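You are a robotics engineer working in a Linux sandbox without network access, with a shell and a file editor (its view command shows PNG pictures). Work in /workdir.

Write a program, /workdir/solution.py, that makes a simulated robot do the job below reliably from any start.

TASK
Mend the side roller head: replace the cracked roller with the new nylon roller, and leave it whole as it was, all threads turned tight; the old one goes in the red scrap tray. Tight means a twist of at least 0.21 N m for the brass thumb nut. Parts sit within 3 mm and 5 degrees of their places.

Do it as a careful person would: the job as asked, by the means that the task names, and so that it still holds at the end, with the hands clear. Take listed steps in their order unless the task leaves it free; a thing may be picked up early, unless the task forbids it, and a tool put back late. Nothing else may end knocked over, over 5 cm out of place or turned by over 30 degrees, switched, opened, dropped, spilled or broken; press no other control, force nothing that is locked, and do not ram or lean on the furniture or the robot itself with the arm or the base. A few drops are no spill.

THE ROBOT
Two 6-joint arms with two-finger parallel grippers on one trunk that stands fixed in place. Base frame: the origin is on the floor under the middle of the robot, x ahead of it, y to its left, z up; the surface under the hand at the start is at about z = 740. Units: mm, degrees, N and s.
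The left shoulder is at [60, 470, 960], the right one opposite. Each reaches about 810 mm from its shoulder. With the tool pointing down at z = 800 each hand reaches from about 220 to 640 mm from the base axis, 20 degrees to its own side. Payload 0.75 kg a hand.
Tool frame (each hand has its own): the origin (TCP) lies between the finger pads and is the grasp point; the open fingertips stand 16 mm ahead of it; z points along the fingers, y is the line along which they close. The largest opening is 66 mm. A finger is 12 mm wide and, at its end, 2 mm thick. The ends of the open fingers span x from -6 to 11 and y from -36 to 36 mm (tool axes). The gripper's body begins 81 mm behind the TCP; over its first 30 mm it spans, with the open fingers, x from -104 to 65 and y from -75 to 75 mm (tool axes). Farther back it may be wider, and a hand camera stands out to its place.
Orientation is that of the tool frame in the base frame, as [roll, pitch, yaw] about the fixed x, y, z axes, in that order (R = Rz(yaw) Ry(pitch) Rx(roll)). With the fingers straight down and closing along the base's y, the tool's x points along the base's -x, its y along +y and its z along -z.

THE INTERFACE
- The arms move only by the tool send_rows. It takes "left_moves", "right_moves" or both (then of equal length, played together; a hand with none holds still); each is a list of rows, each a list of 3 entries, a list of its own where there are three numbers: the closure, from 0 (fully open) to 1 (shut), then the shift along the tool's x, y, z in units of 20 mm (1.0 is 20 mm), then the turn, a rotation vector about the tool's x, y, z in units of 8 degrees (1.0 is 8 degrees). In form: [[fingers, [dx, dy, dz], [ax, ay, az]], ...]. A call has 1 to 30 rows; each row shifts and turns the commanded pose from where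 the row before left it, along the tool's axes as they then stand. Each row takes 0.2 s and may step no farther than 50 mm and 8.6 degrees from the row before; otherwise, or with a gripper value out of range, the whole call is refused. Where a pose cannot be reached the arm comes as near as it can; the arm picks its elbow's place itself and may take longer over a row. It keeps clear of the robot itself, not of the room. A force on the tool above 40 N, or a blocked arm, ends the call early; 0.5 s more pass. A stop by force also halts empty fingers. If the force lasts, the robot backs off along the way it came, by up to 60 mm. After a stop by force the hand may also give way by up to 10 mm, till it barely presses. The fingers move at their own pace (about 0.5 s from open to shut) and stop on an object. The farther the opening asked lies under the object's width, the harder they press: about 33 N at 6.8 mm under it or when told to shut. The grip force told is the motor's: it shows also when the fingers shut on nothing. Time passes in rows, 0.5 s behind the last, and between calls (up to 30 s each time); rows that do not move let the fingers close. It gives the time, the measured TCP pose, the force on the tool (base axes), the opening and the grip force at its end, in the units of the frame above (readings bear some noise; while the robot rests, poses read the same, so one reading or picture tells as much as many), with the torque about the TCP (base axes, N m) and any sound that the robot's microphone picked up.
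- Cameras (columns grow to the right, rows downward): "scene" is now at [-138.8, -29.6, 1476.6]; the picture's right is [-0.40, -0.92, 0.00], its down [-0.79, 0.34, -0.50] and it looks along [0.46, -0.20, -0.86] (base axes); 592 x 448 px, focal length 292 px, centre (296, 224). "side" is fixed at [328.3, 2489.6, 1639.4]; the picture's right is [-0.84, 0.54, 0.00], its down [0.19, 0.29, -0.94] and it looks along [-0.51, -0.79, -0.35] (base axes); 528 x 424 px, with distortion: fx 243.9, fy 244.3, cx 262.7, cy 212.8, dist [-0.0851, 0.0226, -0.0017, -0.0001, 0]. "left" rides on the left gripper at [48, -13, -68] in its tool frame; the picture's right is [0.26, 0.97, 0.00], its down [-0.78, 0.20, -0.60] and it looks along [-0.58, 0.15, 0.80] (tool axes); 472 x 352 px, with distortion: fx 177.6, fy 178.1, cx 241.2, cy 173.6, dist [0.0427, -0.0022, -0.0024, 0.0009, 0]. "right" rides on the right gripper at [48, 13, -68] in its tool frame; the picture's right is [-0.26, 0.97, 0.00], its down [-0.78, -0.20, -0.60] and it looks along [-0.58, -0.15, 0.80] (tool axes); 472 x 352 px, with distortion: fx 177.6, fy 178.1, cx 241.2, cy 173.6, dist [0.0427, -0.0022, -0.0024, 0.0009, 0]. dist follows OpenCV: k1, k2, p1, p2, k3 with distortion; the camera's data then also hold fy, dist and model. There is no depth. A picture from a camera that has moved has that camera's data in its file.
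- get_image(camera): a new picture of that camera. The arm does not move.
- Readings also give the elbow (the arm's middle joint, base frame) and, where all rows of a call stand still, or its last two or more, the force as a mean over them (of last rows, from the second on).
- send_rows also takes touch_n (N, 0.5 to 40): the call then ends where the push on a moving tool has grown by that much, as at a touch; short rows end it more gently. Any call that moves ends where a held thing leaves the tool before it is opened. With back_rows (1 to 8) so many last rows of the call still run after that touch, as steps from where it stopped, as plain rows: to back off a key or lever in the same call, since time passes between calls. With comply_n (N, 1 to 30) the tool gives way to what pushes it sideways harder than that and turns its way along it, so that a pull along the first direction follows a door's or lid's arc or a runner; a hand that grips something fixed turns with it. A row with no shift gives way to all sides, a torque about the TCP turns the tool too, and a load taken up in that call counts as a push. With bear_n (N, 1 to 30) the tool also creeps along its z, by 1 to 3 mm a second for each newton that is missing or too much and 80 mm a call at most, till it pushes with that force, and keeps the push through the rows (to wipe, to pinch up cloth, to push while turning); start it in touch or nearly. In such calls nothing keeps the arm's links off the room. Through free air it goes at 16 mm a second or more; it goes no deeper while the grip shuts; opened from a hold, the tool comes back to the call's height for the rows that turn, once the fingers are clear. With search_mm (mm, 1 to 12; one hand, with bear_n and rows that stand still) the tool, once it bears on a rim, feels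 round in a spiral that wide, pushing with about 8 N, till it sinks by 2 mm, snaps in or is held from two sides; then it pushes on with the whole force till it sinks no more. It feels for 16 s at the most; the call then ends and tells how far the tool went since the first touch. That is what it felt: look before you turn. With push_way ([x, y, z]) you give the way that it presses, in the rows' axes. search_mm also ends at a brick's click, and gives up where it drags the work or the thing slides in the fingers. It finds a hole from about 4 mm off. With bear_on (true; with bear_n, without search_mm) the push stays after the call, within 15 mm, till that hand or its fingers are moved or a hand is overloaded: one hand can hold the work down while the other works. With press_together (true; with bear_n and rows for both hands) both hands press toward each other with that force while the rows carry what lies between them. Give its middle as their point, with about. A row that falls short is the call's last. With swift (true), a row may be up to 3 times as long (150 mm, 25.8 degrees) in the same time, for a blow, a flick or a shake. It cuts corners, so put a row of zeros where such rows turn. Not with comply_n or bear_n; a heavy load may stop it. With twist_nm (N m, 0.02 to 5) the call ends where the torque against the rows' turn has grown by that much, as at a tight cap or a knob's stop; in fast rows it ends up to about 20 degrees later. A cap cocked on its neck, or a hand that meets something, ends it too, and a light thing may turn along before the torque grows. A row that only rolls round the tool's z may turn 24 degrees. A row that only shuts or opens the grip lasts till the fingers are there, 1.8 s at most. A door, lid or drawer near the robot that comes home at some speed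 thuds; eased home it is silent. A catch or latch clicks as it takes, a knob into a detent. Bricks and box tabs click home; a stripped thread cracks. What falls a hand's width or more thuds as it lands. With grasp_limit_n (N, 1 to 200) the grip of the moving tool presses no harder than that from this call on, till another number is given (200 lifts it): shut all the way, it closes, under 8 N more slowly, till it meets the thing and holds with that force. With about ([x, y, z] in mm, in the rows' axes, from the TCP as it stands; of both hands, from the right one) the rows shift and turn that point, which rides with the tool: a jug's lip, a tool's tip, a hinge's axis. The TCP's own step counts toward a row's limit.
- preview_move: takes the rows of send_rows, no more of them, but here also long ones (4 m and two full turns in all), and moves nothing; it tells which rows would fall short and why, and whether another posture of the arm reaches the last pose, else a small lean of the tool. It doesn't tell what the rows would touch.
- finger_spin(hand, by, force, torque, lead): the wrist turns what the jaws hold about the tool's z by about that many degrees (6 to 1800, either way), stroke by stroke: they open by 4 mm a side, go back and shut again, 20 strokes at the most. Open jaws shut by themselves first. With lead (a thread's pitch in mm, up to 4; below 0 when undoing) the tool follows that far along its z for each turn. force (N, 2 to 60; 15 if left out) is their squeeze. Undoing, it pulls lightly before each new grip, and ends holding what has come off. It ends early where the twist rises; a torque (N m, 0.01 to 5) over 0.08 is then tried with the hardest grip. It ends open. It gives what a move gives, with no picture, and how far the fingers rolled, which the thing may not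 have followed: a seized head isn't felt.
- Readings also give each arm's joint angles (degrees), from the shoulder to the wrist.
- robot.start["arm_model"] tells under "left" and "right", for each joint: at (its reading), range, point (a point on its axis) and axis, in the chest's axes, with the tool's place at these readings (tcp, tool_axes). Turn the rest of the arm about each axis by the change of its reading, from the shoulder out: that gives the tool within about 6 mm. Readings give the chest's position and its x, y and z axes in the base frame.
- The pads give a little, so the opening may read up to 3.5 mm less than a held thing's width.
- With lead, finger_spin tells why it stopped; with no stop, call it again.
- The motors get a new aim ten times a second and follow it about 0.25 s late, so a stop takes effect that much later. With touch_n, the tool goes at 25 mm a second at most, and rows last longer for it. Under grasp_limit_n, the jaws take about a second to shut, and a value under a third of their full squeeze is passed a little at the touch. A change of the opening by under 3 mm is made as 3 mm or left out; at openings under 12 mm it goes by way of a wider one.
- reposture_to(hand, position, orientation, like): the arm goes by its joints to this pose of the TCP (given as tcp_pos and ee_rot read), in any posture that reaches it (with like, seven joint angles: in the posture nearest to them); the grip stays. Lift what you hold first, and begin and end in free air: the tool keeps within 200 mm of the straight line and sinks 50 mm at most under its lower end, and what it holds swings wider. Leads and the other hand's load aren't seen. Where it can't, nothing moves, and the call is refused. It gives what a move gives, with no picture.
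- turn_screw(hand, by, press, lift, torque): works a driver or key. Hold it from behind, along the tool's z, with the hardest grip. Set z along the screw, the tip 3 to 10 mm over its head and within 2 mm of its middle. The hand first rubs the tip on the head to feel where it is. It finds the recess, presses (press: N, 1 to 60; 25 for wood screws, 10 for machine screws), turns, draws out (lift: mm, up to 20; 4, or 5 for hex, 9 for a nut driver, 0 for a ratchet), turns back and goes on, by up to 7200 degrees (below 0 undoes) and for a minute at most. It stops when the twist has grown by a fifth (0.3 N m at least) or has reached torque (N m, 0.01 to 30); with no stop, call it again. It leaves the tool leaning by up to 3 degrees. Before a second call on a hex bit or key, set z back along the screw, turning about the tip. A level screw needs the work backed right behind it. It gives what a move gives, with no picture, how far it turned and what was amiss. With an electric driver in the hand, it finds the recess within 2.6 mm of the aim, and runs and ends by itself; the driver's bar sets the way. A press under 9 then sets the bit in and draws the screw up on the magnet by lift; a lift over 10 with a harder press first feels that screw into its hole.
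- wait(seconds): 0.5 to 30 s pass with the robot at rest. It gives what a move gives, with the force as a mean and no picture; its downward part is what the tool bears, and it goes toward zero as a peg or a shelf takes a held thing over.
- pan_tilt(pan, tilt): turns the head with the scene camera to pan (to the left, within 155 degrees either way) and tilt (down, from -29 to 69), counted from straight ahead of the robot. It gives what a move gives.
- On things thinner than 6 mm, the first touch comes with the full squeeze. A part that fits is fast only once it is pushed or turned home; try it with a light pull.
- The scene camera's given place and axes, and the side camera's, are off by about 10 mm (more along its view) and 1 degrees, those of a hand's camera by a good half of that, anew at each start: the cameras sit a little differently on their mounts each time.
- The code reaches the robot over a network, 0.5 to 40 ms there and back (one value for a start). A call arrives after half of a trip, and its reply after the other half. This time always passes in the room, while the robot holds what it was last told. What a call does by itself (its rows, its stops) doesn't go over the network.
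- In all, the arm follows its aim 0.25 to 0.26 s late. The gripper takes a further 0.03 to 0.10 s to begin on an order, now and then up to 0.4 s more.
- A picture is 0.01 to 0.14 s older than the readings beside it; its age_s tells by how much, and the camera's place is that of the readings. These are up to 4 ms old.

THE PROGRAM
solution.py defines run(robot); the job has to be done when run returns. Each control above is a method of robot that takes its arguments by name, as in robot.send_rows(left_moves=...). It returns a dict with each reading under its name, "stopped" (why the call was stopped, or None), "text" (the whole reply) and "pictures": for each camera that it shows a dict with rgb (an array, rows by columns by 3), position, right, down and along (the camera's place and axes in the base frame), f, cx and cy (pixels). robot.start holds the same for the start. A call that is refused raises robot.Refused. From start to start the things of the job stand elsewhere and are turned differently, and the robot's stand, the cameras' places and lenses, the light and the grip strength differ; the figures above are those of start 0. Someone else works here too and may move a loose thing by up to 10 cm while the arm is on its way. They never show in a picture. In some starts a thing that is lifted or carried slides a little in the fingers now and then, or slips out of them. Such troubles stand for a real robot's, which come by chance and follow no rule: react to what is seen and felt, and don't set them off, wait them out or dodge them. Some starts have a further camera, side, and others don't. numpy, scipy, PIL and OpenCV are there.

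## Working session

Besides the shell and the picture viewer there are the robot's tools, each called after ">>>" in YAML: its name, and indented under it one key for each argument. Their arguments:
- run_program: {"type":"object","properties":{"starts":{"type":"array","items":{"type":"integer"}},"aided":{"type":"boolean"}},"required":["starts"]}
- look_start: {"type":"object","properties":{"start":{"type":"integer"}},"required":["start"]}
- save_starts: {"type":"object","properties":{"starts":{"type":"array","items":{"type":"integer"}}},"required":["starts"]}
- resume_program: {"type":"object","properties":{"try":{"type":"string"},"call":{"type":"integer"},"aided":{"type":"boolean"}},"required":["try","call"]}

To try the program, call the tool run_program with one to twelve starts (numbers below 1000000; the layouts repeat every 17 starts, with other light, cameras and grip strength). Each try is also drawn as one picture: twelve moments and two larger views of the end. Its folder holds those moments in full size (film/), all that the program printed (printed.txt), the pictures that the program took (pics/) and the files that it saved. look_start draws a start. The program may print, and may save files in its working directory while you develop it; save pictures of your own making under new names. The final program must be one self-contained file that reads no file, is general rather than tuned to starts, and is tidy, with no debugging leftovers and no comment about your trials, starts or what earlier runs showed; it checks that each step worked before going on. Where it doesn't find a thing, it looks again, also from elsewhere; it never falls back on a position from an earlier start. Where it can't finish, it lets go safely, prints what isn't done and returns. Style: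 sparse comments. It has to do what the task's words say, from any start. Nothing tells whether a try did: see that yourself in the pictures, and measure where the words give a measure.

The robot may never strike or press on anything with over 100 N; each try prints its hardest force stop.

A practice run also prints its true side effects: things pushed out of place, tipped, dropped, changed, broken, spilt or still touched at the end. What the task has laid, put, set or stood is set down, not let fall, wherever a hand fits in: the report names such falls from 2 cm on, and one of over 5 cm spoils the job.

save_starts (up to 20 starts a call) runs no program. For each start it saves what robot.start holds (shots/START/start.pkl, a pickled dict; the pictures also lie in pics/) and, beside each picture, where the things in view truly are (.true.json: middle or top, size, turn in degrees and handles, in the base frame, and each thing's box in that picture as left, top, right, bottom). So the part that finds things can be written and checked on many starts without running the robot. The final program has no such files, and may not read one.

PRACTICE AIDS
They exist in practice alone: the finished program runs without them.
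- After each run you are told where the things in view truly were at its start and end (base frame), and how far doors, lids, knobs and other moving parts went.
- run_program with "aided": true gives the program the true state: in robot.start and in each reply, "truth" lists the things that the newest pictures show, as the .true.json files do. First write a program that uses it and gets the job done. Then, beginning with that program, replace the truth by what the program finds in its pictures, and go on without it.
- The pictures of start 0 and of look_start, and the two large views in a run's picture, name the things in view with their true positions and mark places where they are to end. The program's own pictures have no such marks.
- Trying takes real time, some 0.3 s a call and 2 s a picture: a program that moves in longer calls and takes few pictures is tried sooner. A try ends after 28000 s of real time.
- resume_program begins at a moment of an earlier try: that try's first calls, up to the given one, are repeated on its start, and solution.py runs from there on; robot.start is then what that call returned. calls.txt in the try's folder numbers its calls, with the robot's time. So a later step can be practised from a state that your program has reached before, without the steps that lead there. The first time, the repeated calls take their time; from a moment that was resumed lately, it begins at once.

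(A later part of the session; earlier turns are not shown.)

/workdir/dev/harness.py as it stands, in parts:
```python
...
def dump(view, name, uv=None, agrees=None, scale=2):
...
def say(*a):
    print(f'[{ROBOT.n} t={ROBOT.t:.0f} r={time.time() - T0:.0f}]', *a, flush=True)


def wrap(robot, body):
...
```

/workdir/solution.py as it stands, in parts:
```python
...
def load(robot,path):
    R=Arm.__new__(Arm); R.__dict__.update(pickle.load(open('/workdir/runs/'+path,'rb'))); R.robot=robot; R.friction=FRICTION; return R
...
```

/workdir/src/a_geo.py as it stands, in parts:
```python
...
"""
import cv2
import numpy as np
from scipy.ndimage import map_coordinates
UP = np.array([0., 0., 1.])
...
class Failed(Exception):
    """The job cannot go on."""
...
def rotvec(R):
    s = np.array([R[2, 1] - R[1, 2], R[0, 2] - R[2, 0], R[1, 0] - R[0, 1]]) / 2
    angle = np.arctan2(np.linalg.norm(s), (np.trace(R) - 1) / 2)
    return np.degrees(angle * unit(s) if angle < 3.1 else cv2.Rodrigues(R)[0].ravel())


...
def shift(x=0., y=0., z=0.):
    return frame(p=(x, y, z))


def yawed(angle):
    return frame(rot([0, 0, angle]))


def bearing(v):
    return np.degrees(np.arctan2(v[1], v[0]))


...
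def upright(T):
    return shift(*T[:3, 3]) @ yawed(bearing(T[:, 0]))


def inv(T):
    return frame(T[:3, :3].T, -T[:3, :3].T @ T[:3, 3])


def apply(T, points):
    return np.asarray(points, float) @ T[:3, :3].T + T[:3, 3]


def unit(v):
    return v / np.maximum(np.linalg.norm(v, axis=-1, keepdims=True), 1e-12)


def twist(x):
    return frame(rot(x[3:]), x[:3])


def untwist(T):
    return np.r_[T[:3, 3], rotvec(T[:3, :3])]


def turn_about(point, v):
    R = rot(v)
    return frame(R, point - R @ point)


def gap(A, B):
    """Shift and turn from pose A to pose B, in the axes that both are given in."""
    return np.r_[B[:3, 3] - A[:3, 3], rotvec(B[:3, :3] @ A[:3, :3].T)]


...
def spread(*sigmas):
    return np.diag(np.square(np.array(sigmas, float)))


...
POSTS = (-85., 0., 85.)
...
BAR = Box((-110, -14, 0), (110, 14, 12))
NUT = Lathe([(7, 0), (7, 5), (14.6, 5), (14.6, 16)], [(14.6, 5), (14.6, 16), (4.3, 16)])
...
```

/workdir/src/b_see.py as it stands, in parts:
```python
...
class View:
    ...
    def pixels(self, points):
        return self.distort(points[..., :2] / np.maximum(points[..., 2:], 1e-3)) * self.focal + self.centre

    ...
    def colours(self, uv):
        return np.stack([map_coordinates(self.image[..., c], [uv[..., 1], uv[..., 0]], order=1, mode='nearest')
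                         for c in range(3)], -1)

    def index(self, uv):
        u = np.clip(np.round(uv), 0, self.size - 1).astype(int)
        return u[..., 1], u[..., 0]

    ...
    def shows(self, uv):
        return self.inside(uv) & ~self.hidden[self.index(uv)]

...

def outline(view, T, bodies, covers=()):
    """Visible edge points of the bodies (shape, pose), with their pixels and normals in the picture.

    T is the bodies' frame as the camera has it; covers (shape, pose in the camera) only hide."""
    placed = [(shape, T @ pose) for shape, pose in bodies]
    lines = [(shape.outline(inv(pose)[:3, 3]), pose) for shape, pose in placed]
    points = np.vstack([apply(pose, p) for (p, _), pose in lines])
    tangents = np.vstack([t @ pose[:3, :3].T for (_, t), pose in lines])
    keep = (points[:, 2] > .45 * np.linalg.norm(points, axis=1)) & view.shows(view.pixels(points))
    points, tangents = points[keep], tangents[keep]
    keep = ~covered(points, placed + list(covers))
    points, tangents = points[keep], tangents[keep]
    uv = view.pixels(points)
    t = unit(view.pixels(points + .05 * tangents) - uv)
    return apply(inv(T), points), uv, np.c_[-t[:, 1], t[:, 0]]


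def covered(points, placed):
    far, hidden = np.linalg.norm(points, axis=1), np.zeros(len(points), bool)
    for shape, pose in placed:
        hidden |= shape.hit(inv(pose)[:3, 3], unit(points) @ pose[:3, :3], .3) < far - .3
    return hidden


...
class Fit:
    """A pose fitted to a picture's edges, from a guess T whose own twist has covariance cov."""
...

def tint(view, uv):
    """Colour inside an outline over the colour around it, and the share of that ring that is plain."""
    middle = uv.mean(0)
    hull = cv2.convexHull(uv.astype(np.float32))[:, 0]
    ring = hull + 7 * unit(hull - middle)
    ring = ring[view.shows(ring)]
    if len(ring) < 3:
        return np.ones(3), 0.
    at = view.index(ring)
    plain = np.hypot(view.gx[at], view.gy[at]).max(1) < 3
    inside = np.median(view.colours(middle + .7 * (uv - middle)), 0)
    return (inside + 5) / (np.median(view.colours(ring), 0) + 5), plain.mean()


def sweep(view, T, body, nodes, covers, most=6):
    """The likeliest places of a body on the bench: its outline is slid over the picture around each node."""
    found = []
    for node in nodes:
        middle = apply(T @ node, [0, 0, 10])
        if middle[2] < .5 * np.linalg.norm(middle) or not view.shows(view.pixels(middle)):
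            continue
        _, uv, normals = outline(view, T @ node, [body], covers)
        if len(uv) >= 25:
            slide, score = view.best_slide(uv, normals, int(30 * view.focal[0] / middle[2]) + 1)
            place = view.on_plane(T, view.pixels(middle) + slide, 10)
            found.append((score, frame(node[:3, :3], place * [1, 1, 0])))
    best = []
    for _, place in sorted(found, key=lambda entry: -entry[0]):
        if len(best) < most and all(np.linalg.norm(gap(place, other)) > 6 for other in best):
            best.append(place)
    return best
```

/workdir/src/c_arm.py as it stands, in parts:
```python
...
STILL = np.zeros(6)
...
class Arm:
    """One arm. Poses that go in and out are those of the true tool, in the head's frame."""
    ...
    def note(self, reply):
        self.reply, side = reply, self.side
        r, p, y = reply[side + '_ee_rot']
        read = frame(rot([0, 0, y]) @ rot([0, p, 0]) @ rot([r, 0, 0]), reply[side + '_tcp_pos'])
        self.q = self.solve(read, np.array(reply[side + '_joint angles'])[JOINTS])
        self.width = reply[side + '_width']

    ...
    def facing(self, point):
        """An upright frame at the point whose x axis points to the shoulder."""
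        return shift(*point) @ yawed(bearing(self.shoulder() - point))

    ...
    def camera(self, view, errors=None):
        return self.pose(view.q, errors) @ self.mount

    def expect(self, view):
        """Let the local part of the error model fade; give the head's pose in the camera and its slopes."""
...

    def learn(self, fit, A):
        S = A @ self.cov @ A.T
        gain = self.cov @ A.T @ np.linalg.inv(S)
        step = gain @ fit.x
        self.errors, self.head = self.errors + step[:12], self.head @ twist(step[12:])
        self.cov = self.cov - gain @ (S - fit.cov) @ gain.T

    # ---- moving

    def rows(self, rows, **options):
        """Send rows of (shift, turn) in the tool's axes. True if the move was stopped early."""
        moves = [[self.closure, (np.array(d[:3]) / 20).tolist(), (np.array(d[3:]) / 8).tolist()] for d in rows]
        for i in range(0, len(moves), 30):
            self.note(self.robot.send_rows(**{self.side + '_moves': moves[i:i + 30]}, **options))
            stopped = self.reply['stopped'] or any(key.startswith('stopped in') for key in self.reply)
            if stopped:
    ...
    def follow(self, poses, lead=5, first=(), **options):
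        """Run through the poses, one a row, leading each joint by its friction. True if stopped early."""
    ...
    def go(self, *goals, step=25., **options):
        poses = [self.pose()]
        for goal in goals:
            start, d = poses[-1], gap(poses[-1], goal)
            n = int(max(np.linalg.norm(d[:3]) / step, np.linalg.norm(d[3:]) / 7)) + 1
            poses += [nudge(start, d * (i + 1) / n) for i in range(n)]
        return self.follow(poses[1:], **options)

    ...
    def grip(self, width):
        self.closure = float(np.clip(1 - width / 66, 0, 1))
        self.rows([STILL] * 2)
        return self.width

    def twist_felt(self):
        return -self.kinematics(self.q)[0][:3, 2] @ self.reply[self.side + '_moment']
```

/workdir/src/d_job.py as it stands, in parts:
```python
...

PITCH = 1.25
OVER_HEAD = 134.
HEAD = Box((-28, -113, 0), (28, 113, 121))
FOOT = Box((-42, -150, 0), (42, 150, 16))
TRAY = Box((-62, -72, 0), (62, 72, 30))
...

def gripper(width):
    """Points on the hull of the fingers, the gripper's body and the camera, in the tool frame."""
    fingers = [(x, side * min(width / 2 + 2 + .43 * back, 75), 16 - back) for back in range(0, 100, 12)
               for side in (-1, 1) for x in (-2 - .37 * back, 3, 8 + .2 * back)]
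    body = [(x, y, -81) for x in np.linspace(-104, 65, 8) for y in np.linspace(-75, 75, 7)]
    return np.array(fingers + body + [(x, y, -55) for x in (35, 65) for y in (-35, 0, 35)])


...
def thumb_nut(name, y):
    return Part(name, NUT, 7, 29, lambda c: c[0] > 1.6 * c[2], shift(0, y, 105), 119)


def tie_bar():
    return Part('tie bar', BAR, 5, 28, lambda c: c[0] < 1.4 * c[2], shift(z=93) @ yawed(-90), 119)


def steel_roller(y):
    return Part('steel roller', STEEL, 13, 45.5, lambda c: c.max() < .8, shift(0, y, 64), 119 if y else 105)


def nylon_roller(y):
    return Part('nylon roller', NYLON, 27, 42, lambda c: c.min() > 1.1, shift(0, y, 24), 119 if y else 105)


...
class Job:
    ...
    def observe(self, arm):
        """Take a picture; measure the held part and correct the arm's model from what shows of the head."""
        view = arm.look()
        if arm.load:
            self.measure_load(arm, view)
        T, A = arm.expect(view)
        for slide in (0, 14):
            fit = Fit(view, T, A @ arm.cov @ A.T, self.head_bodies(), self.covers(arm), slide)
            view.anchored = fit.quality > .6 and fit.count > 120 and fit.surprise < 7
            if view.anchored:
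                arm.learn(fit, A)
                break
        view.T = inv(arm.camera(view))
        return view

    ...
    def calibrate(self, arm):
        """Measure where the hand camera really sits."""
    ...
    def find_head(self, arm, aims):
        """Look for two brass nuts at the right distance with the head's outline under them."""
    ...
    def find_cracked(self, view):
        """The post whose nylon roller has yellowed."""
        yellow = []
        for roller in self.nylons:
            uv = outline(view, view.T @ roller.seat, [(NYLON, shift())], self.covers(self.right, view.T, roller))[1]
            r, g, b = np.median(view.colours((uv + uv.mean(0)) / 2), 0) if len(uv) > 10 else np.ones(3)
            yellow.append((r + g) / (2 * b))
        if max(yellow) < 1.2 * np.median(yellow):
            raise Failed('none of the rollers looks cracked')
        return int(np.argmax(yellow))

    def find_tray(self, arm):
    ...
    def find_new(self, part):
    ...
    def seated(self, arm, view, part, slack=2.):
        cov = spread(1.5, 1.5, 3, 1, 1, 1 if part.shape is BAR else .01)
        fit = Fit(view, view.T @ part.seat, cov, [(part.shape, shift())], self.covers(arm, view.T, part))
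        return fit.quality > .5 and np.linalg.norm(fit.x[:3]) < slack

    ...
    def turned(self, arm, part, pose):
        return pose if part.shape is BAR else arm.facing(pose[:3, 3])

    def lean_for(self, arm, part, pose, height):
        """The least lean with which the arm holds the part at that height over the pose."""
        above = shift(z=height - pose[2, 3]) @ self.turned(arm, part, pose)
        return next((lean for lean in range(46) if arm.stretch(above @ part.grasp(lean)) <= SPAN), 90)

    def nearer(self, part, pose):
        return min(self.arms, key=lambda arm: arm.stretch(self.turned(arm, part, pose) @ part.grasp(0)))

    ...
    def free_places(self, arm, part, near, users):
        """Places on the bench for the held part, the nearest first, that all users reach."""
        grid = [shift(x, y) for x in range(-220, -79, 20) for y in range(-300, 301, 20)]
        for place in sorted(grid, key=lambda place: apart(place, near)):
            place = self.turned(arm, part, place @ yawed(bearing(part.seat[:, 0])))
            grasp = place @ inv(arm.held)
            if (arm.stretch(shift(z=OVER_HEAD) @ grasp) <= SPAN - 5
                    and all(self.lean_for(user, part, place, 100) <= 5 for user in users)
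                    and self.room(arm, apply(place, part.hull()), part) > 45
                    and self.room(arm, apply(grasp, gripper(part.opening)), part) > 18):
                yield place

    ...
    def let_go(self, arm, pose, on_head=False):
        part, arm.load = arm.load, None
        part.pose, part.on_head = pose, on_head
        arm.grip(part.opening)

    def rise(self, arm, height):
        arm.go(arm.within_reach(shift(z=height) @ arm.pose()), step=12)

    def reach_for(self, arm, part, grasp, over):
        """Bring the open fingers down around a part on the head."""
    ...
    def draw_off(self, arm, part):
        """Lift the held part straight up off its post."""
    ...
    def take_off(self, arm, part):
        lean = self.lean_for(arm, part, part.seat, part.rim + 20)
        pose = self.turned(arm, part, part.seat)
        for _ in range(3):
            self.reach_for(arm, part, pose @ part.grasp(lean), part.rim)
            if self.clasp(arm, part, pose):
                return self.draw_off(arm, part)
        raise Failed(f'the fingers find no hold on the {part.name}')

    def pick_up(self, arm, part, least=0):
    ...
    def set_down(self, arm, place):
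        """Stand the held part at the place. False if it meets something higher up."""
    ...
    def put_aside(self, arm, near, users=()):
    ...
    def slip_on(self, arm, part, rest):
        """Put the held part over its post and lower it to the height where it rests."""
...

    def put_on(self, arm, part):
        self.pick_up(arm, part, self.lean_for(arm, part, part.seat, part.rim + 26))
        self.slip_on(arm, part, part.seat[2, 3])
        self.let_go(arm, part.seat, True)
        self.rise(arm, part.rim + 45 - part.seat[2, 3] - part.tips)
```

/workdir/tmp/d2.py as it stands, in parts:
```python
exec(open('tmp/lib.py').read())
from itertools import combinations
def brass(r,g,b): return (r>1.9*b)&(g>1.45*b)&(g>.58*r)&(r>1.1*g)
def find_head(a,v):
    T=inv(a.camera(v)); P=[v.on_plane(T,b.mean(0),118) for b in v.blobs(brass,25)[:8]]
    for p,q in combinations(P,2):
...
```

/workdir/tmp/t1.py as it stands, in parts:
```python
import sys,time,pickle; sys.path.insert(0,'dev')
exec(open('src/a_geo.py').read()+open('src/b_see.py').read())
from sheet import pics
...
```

```bash
cd /workdir; python - <<'EOF'
s=open('src/a_geo.py').read()
s=s.replace('"""\nimport cv2','"""\nfrom itertools import combinations\n\nimport cv2')
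open('src/a_geo.py','w').write(s)

s=open('src/b_see.py').read()
old=s[s.index('def outline(view'):s.index('def covered')]
new='''def silhouette(T, bodies):
    """Points and tangents, in the camera, of the edges that bodies (shape, pose) in frame T show."""
    placed = [(shape, T @ pose) for shape, pose in bodies]
    lines = [(shape.outline(inv(pose)[:3, 3]), pose) for shape, pose in placed]
    edges = np.vstack([np.c_[apply(pose, p), t @ pose[:3, :3].T] for (p, t), pose in lines])
    return edges[~covered(edges[:, :3], placed)]


def outline(view, T, bodies, covers=()):
    """The bodies' edge points that the picture shows, with their pixels and normals.

    Covers (shape, pose in the camera) only hide."""
    edges = silhouette(T, bodies)
    points = edges[:, :3]
    keep = (points[:, 2] > .45 * np.linalg.norm(points, axis=1)) & view.shows(view.pixels(points))
    points, tangents = np.hsplit(edges[keep & ~covered(points, covers)], 2)
    uv = view.pixels(points)
    t = unit(view.pixels(points + .05 * tangents) - uv)
    return apply(inv(T), points), uv, np.c_[-t[:, 1], t[:, 0]]


'''
s=s.replace(old,new)
old=s[s.index('def tint('):s.index('def sweep(')]
new='''def tint(view, uv):
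    """The colour inside an outline over the colour around it."""
    middle = uv.mean(0)
    ring = uv + 7 * unit(uv - middle)
    hull = cv2.convexHull(uv.astype(np.float32))
    ring = ring[view.shows(ring) & [cv2.pointPolygonTest(hull, tuple(p), False) < 0 for p in ring]]
    if len(ring) < 3:
        return np.ones(3)
    return (np.median(view.colours(middle + .7 * (uv - middle)), 0) + 5) / (np.median(view.colours(ring), 0) + 5)


'''
s=s.replace(old,new)
open('src/b_see.py','w').write(s)

s=open('src/c_arm.py').read()
old=s[s.index('    def learn('):s.index('    # ---- moving')]
new='''    def learn(self, x, cov, A):
        """Take in that the head shows twisted by x from where it was expected, with covariance cov."""
        S = A @ self.cov @ A.T
        gain = self.cov @ A.T @ np.linalg.inv(S)
        step = gain @ x
        self.errors, self.head = self.errors + step[:12], self.head @ twist(step[12:])
        self.cov = self.cov - gain @ (S - cov) @ gain.T

    def anchor(self, view, T):
        """Take the head to stand where this picture has it, at pose T in the camera."""
        found = upright(self.camera(view) @ T)
        self.head = self.head @ shift(z=-found[2, 3]) @ found
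        self.cov[12:, 12:] += spread(40, 40, 0, 0, 0, 10)
        expected, A = self.expect(view)
        self.learn(untwist(inv(expected) @ T), spread(2, 2, 3, .7, .7, .5), A)

'''
s=s.replace(old,new)
open('src/c_arm.py','w').write(s)

s=open('src/d_job.py').read()
s=s.replace("arm.learn(fit, A)","arm.learn(fit.x, fit.cov, A)")
s=s.replace('''        above = shift(z=height - pose[2, 3]) @ self.turned(arm, part, pose)
''','''        above = shift(z=height - pose[2, 3]) @ pose
''')
s=s.replace("all(self.lean_for(user, part, place, 100) <= 5 for user in users)","all(self.lean_for(user, part, self.turned(user, part, place), 100) <= 5 for user in users)")
s=s.replace("""        lean = self.lean_for(arm, part, part.seat, part.rim + 20)
        pose = self.turned(arm, part, part.seat)
""","""        pose = self.turned(arm, part, part.seat)
        lean = self.lean_for(arm, part, pose, part.rim + 20)
""")
s=s.replace("for x in range(-220, -79, 20) for y in range(-300, 301, 20)]","for x in range(-220, -79, 20) for y in range(-320, 301, 20)]")
s=s[:s.index('    def put_on(self')]
s+='''    # ---- threads

    def strokes(self, arm, nut):
        """The grip in the middle of a stroke, the stroke's axis and half its sweep.

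        A nearly upright hand just rolls. One that has to lean swings about the post, in short strokes."""
        pose = arm.facing(nut.seat[:3, 3])
        lean = self.lean_for(arm, nut, pose, THREAD_TOP)
        if lean <= 6:
            grasp = pose @ nut.grasp(lean)
            return grasp, grasp[:3, 2], 160
        return pose @ nut.grasp(self.lean_for(arm, nut, pose @ yawed(45), THREAD_TOP)), -UP, 45

    def swing(self, arm, nut, start, end, climb=0., **options):
        """Set the fingers, then turn the hand between two angles of the stroke. True if stopped early."""
        grasp, axis, half = self.strokes(arm, nut)
        n = int(abs(end - start) / (24 if half > 90 else 7.5)) + 1
        poses = [shift(z=nut.pose[2, 3] - nut.seat[2, 3] + climb * i / n)
                 @ turn_about(apply(grasp, [0, 0, 10]), axis * (start + (end - start) * i / n)) @ grasp
                 for i in range(1, n + 1)]
        if half < 90:
            return arm.follow(poses, first=[STILL], **options)
        stopped = arm.rows([STILL] + [np.array([0, 0, -climb, 0, 0, end - start]) / n] * n, **options)
        if arm.width > nut.width + 5 and np.linalg.norm(gap(arm.pose(), poses[-1])[:3]) > 3:
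            arm.go(poses[-1], lead=1)
        return stopped

    def stroke(self, arm, nut, start, end, press=0., **options):
        """Go back to the start with open fingers and turn the nut to the end. True if stopped early."""
        arm.closure = 1 - 42 / 66
        self.swing(arm, nut, self.angle(arm, nut), start)
        arm.closure = 1 - 18 / 66
        climb = np.clip(nut.pose[2, 3] + (start - end) / 360 * PITCH, nut.seat[2, 3], THREAD_TOP) - nut.pose[2, 3]
        stopped = self.swing(arm, nut, start, end, climb - press, **options)
        if abs(arm.width - nut.width) > 4:
            raise Failed(f'the fingers find no hold on the {nut.name}')
        nut.pose = shift(z=climb) @ nut.pose
        return stopped

    def angle(self, arm, nut):
        grasp, axis, _ = self.strokes(arm, nut)
        return gap(grasp, arm.pose())[3:] @ axis

    def unscrew(self, arm, nut):
        grasp, _, half = self.strokes(arm, nut)
        self.reach_for(arm, nut, shift(z=nut.pose[2, 3] - nut.seat[2, 3]) @ grasp, nut.pose[2, 3] + 16)
        for turns in (6.3, 1, 1, 2, 2):
            for _ in range(int(np.ceil((360 * turns - half) / (2 * half)))):
                self.stroke(arm, nut, half, -half)
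            self.stroke(arm, nut, half, 0)
            before = arm.pose()
            pull = np.r_[4 * before[2, :3], 0, 0, 0]
            arm.rows([pull] * 3 + [STILL])
            if arm.pose()[2, 3] > before[2, 3] + 3.5:
                nut.on_head = False
                arm.load, arm.held = nut, inv(before) @ arm.facing(nut.pose[:3, 3])
                return self.draw_off(arm, nut)
            arm.rows([-pull] * 3)
        raise Failed(f'the {nut.name} does not come off')

    def screw_down(self, arm, nut):
        grasp, _, half = self.strokes(arm, nut)
        self.reach_for(arm, nut, shift(z=nut.pose[2, 3] - nut.seat[2, 3]) @ grasp, nut.pose[2, 3] + 16)
        for i in range(int(9 * 180 / half)):
            if self.stroke(arm, nut, -half, half, press=2 * (2 * i * half < 360), twist_nm=.15):
                break
        self.stroke(arm, nut, -30, -22)
        for _ in range(14):
            arm.rows([np.r_[0, 0, 0, -4 * arm.pose()[2, :3]], STILL])
            if arm.twist_felt() > FIRM:
                break
        arm.grip(42)
        nut.pose = nut.seat
        self.swing(arm, nut, self.angle(arm, nut), 0)
        self.rise(arm, 45)
        view = self.observe(arm)
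        return self.seated(arm, view, nut)

    # ---- the steps

    def take(self, arm, part, least=0):
        if not part.on_head:
            self.pick_up(arm, part, least)
        elif part.shape is NUT:
            self.unscrew(arm, part)
        else:
            self.take_off(arm, part)

    def remove(self, part, near):
        arm = self.nearer(part, part.seat)
        self.take(arm, part)
        self.put_aside(arm, shift(*near))

    def scrap(self, part):
        arm = self.nearer(part, part.seat)
        self.take(arm, part)
        self.find_tray(arm)
        if not self.set_down(arm, arm.facing(self.tray[:3, 3] + 4 * UP)):
            raise Failed('something is in the way in the scrap tray')

    def bring_near(self, part):
        """Have the other hand pass the part across the bench if its own hand cannot take it well."""
        arm = self.nearer(part, part.seat)
        other = self.left if arm is self.right else self.right
        if self.lean_for(arm, part, self.turned(arm, part, part.pose), 40) > 16:
            self.pick_up(other, part)
            self.put_aside(other, part.pose, [arm])

    def fit_on(self, part):
        arm = self.nearer(part, part.seat)
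        rest = THREAD_TOP if part.shape is NUT else part.seat[2, 3]
        self.take(arm, part, self.lean_for(arm, part, self.turned(arm, part, part.seat), part.rim + 26))
        self.slip_on(arm, part, rest)
        self.let_go(arm, shift(z=rest - part.seat[2, 3]) @ part.seat, True)
        self.rise(arm, part.rim + 45 - rest - part.tips)
        if part.shape is NUT:
            self.screw_down(arm, part)

    def survey(self):
        self.calibrate(self.left)
        self.calibrate(self.right)
        view = self.find_head(self.right, [(470, -80), (470, -200), (450, 50), (380, -120), (560, -120), (470, -320)])
        post = self.find_cracked(view)
        self.old, self.new, self.steel = self.nylons[post], nylon_roller(POSTS[post]), self.steels[post]
        self.old.name, self.old.looks = 'cracked roller', lambda c: c[0] > 1.2 * c[2]
        self.new.name, self.new.on_head = 'new nylon roller', False
        self.find_tray(self.right)
        self.left.head = self.right.head
        self.find_head(self.left, [(0, 0), (0, -70), (-50, 40), (50, -20)])
        self.find_new(self.new)
        self.parts.append(self.new)

    def steps(self):
        right_nut, left_nut = self.nuts
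        return [('find the head, the tray and the new roller', self.survey),
                ('bring the new roller near', lambda: self.bring_near(self.new)),
                ('take off the left thumb nut', lambda: self.remove(left_nut, (-120, 180))),
                ('take off the right thumb nut', lambda: self.remove(right_nut, (-140, -100))),
                ('take off the tie bar', lambda: self.remove(self.bar, (-120, -280))),
                ('take off the steel roller', lambda: self.remove(self.steel, (-140, -20))),
                ('put the cracked roller in the scrap tray', lambda: self.scrap(self.old)),
                ('fit the new roller', lambda: self.fit_on(self.new)),
                ('refit the steel roller', lambda: self.fit_on(self.steel)),
                ('refit the tie bar', lambda: self.fit_on(self.bar)),
                ('refit and tighten the right thumb nut', lambda: self.fit_on(right_nut)),
                ('refit and tighten the left thumb nut', lambda: self.fit_on(left_nut))]
'''
s=s.replace("PITCH = 1.25\n","PITCH = 1.25\nTHREAD_TOP = 112.\nFIRM = .38\n")
s=s.replace("lambda c: c[0] > 1.6 * c[2], shift(0, y, 105)","golden, shift(0, y, 105)").replace("lambda c: c[0] < 1.4 * c[2], shift(z=93)","grey, shift(z=93)")
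s=s.replace("lambda c: c.max() < .8, shift","dark, shift").replace("lambda c: c.min() > 1.1, shift","white, shift").replace("lambda c: c[0] > 1.2 * c[2]","yellowed")
s=s.replace("def gripper(width):",'''def golden(c):
    return c[0] > 1.6 * c[2]


def yellowed(c):
    return c[0] > 1.2 * c[2]


def grey(c):
    return c[0] < 1.4 * c[2]


def dark(c):
    return c.max() < .8


def white(c):
    return c.min() > 1.1


def gripper(width):''')
open('src/d_job.py','w').write(s)
EOF
cat > dev/trace.py <<'EOF'


# ================= development tracing =================
import os, functools
DEPTH=[0]; FITS=[]
def short(x):
    if isinstance(x,Arm): return x.side[0].upper()
    if isinstance(x,Part): return x.name
    if isinstance(x,View): return 'view'+('' if getattr(x,'anchored',0) else '(free)')
    if isinstance(x,np.ndarray) and x.shape==(4,4): return str(np.round(x[:3,3],1))
    if isinstance(x,(float,np.floating)): return f'{x:.2f}'
    if isinstance(x,(tuple,list)): return '('+' '.join(short(y) for y in x[:3])+')'
    return str(x)
def state(arm):
    P=arm.pose(); s=f'tcp{P[:3,3].round(1)} w{arm.width}'
    if arm.load:
        Q=P@arm.held; s+=f' load{Q[:3,3].round(1)} tilt{rotvec(Q[:3,:3]@upright(Q)[:3,:3].T)[:2].round(1)}'+(f' yaw{bearing(Q[:,0]):.2f}' if arm.load.shape is BAR else '')
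    return s+f" F{arm.reply[arm.side+'_ft_force']} tw{arm.twist_felt():.2f}"
def truth_of(name,near):
    t=ROBOT.truth or []; t=t if isinstance(t,list) else t['things']
    return [(a['centre'],a['yaw'],a['tilt']) for a in t if name.split()[-2 if 'roller' in name else -1] in a['name'] and 'centre' in a and 'black' not in a['name']]
def traced(cls,name,post=None):
    f=getattr(cls,name)
    def g(self,*a,**k):
        DEPTH[0]+=1
        try: r=f(self,*a,**k)
        except Exception as e:
            say(' '*DEPTH[0]+name,*map(short,a),'RAISED',type(e).__name__,e); raise
        finally: DEPTH[0]-=1
        arm=self if isinstance(self,Arm) else next((x for x in a if isinstance(x,Arm)),None)
        say(' '*DEPTH[0]+name,*map(short,a),'->',short(r),*([post(self,a,r)] if post else [state(arm)] if arm else []))
        return r
    setattr(cls,name,g)
_fit=Fit.__init__
def fit_init(self,view,T,cov,bodies,*a,**k):
    _fit(self,view,T,cov,bodies,*a,**k); self.n=len(bodies); view.__dict__.setdefault('fits',[]).append(self)
Fit.__init__=fit_init
def show(view):
    F=[f for f in view.__dict__.get('fits',[]) if f.uv is not None]; G=[f for f in F if f.quality>.5] or F[-1:]
    view.__dict__.setdefault('no',ROBOT.n)
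    dump(view,f'v{view.no:03d}',np.vstack([f.uv for f in G]) if G else None,np.concatenate([f.agrees for f in G]) if G else None)
    new=F[view.__dict__.get('told',0):]; view.told=len(F)
    return ' | '.join(f"{'head' if f.n>1 else 'part'} q{f.quality:.2f} n{f.count} x{f.x.round(1)}" for f in sorted(new,key=lambda f:-f.quality)[:3])
traced(Job,'observe',lambda j,a,r:show(r))
traced(Job,'spot',lambda j,a,r:short(a[2].pose)+' '+show(a[1]))
traced(Job,'seated',lambda j,a,r:show(a[1]))
traced(Job,'find_tray',lambda j,a,r:short(j.tray))
traced(Job,'calibrate',lambda j,a,r:untwist(inv(a[0].given)@a[0].mount))
traced(Job,'find_head',lambda j,a,r:str(untwist(a[0].head))+str(a[0].errors[:6]))
for n in 'find_cracked plan_pick clasp draw_off lower set_down slip_on stroke unscrew screw_down let_go reach_for'.split(): traced(Job,n)
traced(Arm,'glide')
_rows=Arm.rows
def rows_(self,rows,**k):
    try: return _rows(self,rows,**k)
    finally:
        r=self.reply; e={a:b for a,b in r.items() if a not in ROBOT.start and a!='truth' and 'mean' not in a and 'allow' not in a}
        e={a:b for a,b in e.items() if not(a.startswith('stopped in') and ('touch_n' in k or 'twist_nm' in k) and 'grew' in b)}
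        if e: say('      NOTE',str(e)[:330],state(self) if 'search_mm' in k else '')
Arm.rows=rows_
def save(job,i):
    arms=job.arms
    for a in arms: a.robot=None
    job.robot=None
    import copyreg
    names={id(v):k for k,v in globals().items() if isinstance(v,(Box,Lathe)) or callable(v) and k in('golden','yellowed','grey','dark','white')}
    class P(pickle.Pickler):
        def persistent_id(s,o):
            if isinstance(o,type) and o.__name__ in('Job','Arm','Part'): return o.__name__
            return names.get(id(o))
    P(open(f'job{i}.pkl','wb')).dump(job)
    for a in arms: a.robot=ROBOT
    job.robot=ROBOT; say(f'===== checkpoint {i} call {CALL0+ROBOT.n}')
def restore(path):
    class U(pickle.Unpickler):
        def persistent_load(s,k): return globals()[k]
    job=U(open('/workdir/runs/'+path,'rb')).load(); job.robot=ROBOT
    for a in job.arms: a.robot=ROBOT; a.note(ROBOT.start)
    return job
def body(robot):
    job=restore(f'{FROM}/job{STEP}.pkl') if FROM else Job(robot)
    for i,(name,step) in enumerate(job.steps()):
        if i<STEP or i>=UNTIL: continue
        save(job,i); say('=====',name); step()
    save(job,UNTIL)
def run(robot): wrap(robot,body)
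EOF
cat > mk.sh <<'EOF'
#!/bin/bash
# mk.sh [from_run step call0 [until]]
cd /workdir; cat src/*.py dev/harness.py dev/trace.py > solution.py
echo "FROM,STEP,CALL0,UNTIL='$1',${2:-0},${3:-0},${4:-12}" >> solution.py
python -m pyflakes solution.py 2>/dev/null | head; python -c "import ast;ast.parse(open('solution.py').read())"
EOF
./mk.sh "" 0 0 7
```

```text
(no output)
```

>>> run_program:
  starts: [0]
  aided: true

```text
start 0: the program ran to its end; ended at 202 s after 113 calls; force stops 0; side effects: former bar is still touched; picture: runs/018_start0/film.png
truly, at the start (base frame, mm): nylon roller middle [450.0, 65.0, 784.0], turned -90.0 degrees; steel roller middle [450.0, 65.0, 818.0], turned -90.0 degrees; nylon roller middle [344.0, 52.0, 760.0], turned 110.0 degrees; steel roller middle [450.0, -20.0, 818.0], turned -90.0 degrees; nylon roller middle [450.0, -105.0, 784.0], turned -90.0 degrees; steel roller middle [450.0, -105.0, 818.0], turned -90.0 degrees; tie bar middle [450.0, -20.0, 839.0], turned -90.0 degrees; brass thumb nut middle [450.0, 65.0, 853.0], turned -90.0 degrees; brass thumb nut middle [450.0, -105.0, 853.0], turned -90.0 degrees; cracked roller middle [450.0, -20.0, 784.0], turned -90.0 degrees; former scrap top [465.0, -295.0, 744.0], turned -90.0 degrees; red scrap tray middle [465.0, -295.0, 755.0], turned -90.0 degrees; roller leaflet middle [774.0, -105.0, 873.0], turned -80.0 degrees
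truly, at the end (base frame, mm): nylon roller middle [450.0, 65.0, 784.0], turned -90.0 degrees; steel roller middle [450.0, 65.0, 818.0], turned -90.0 degrees; nylon roller middle [344.0, 52.0, 760.0], turned 110.0 degrees; steel roller middle [450.0, -20.0, 818.0], turned -90.0 degrees; nylon roller middle [450.0, -105.0, 784.0], turned -90.0 degrees; steel roller middle [450.0, -105.0, 818.0], turned -90.0 degrees; tie bar middle [447.0, -21.0, 879.0], turned -90.0 degrees; brass thumb nut middle [332.0, 178.0, 748.0], turned 135.0 degrees; brass thumb nut middle [330.0, -220.0, 748.0], turned 135.0 degrees; cracked roller middle [450.0, -20.0, 784.0], turned -90.0 degrees; former scrap top [465.0, -295.0, 744.0], turned -90.0 degrees; hose spigot middle [433.0, 386.0, 765.0], turned -90.0 degrees; red scrap tray middle [465.0, -295.0, 755.0], turned -90.0 degrees; drain plug middle [443.0, 458.0, 765.0], turned -90.0 degrees; roller leaflet middle [774.0, -105.0, 873.0], turned -80.0 degrees; black thumb nut middle [510.0, 386.0, 756.0], turned 90.0 degrees
 File "solution.py", line 1173, in remove
    self.put_aside(arm, shift(*near))
    ~~~~~~~~~~~~~~^^^^^^^^^^^^^^^^^^^
  File "solution.py", line 1055, in put_aside
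    raise Failed(f'there is no room on the bench for the {part.name}')
<run_path>.Failed: there is no room on the bench for the tie bar
```

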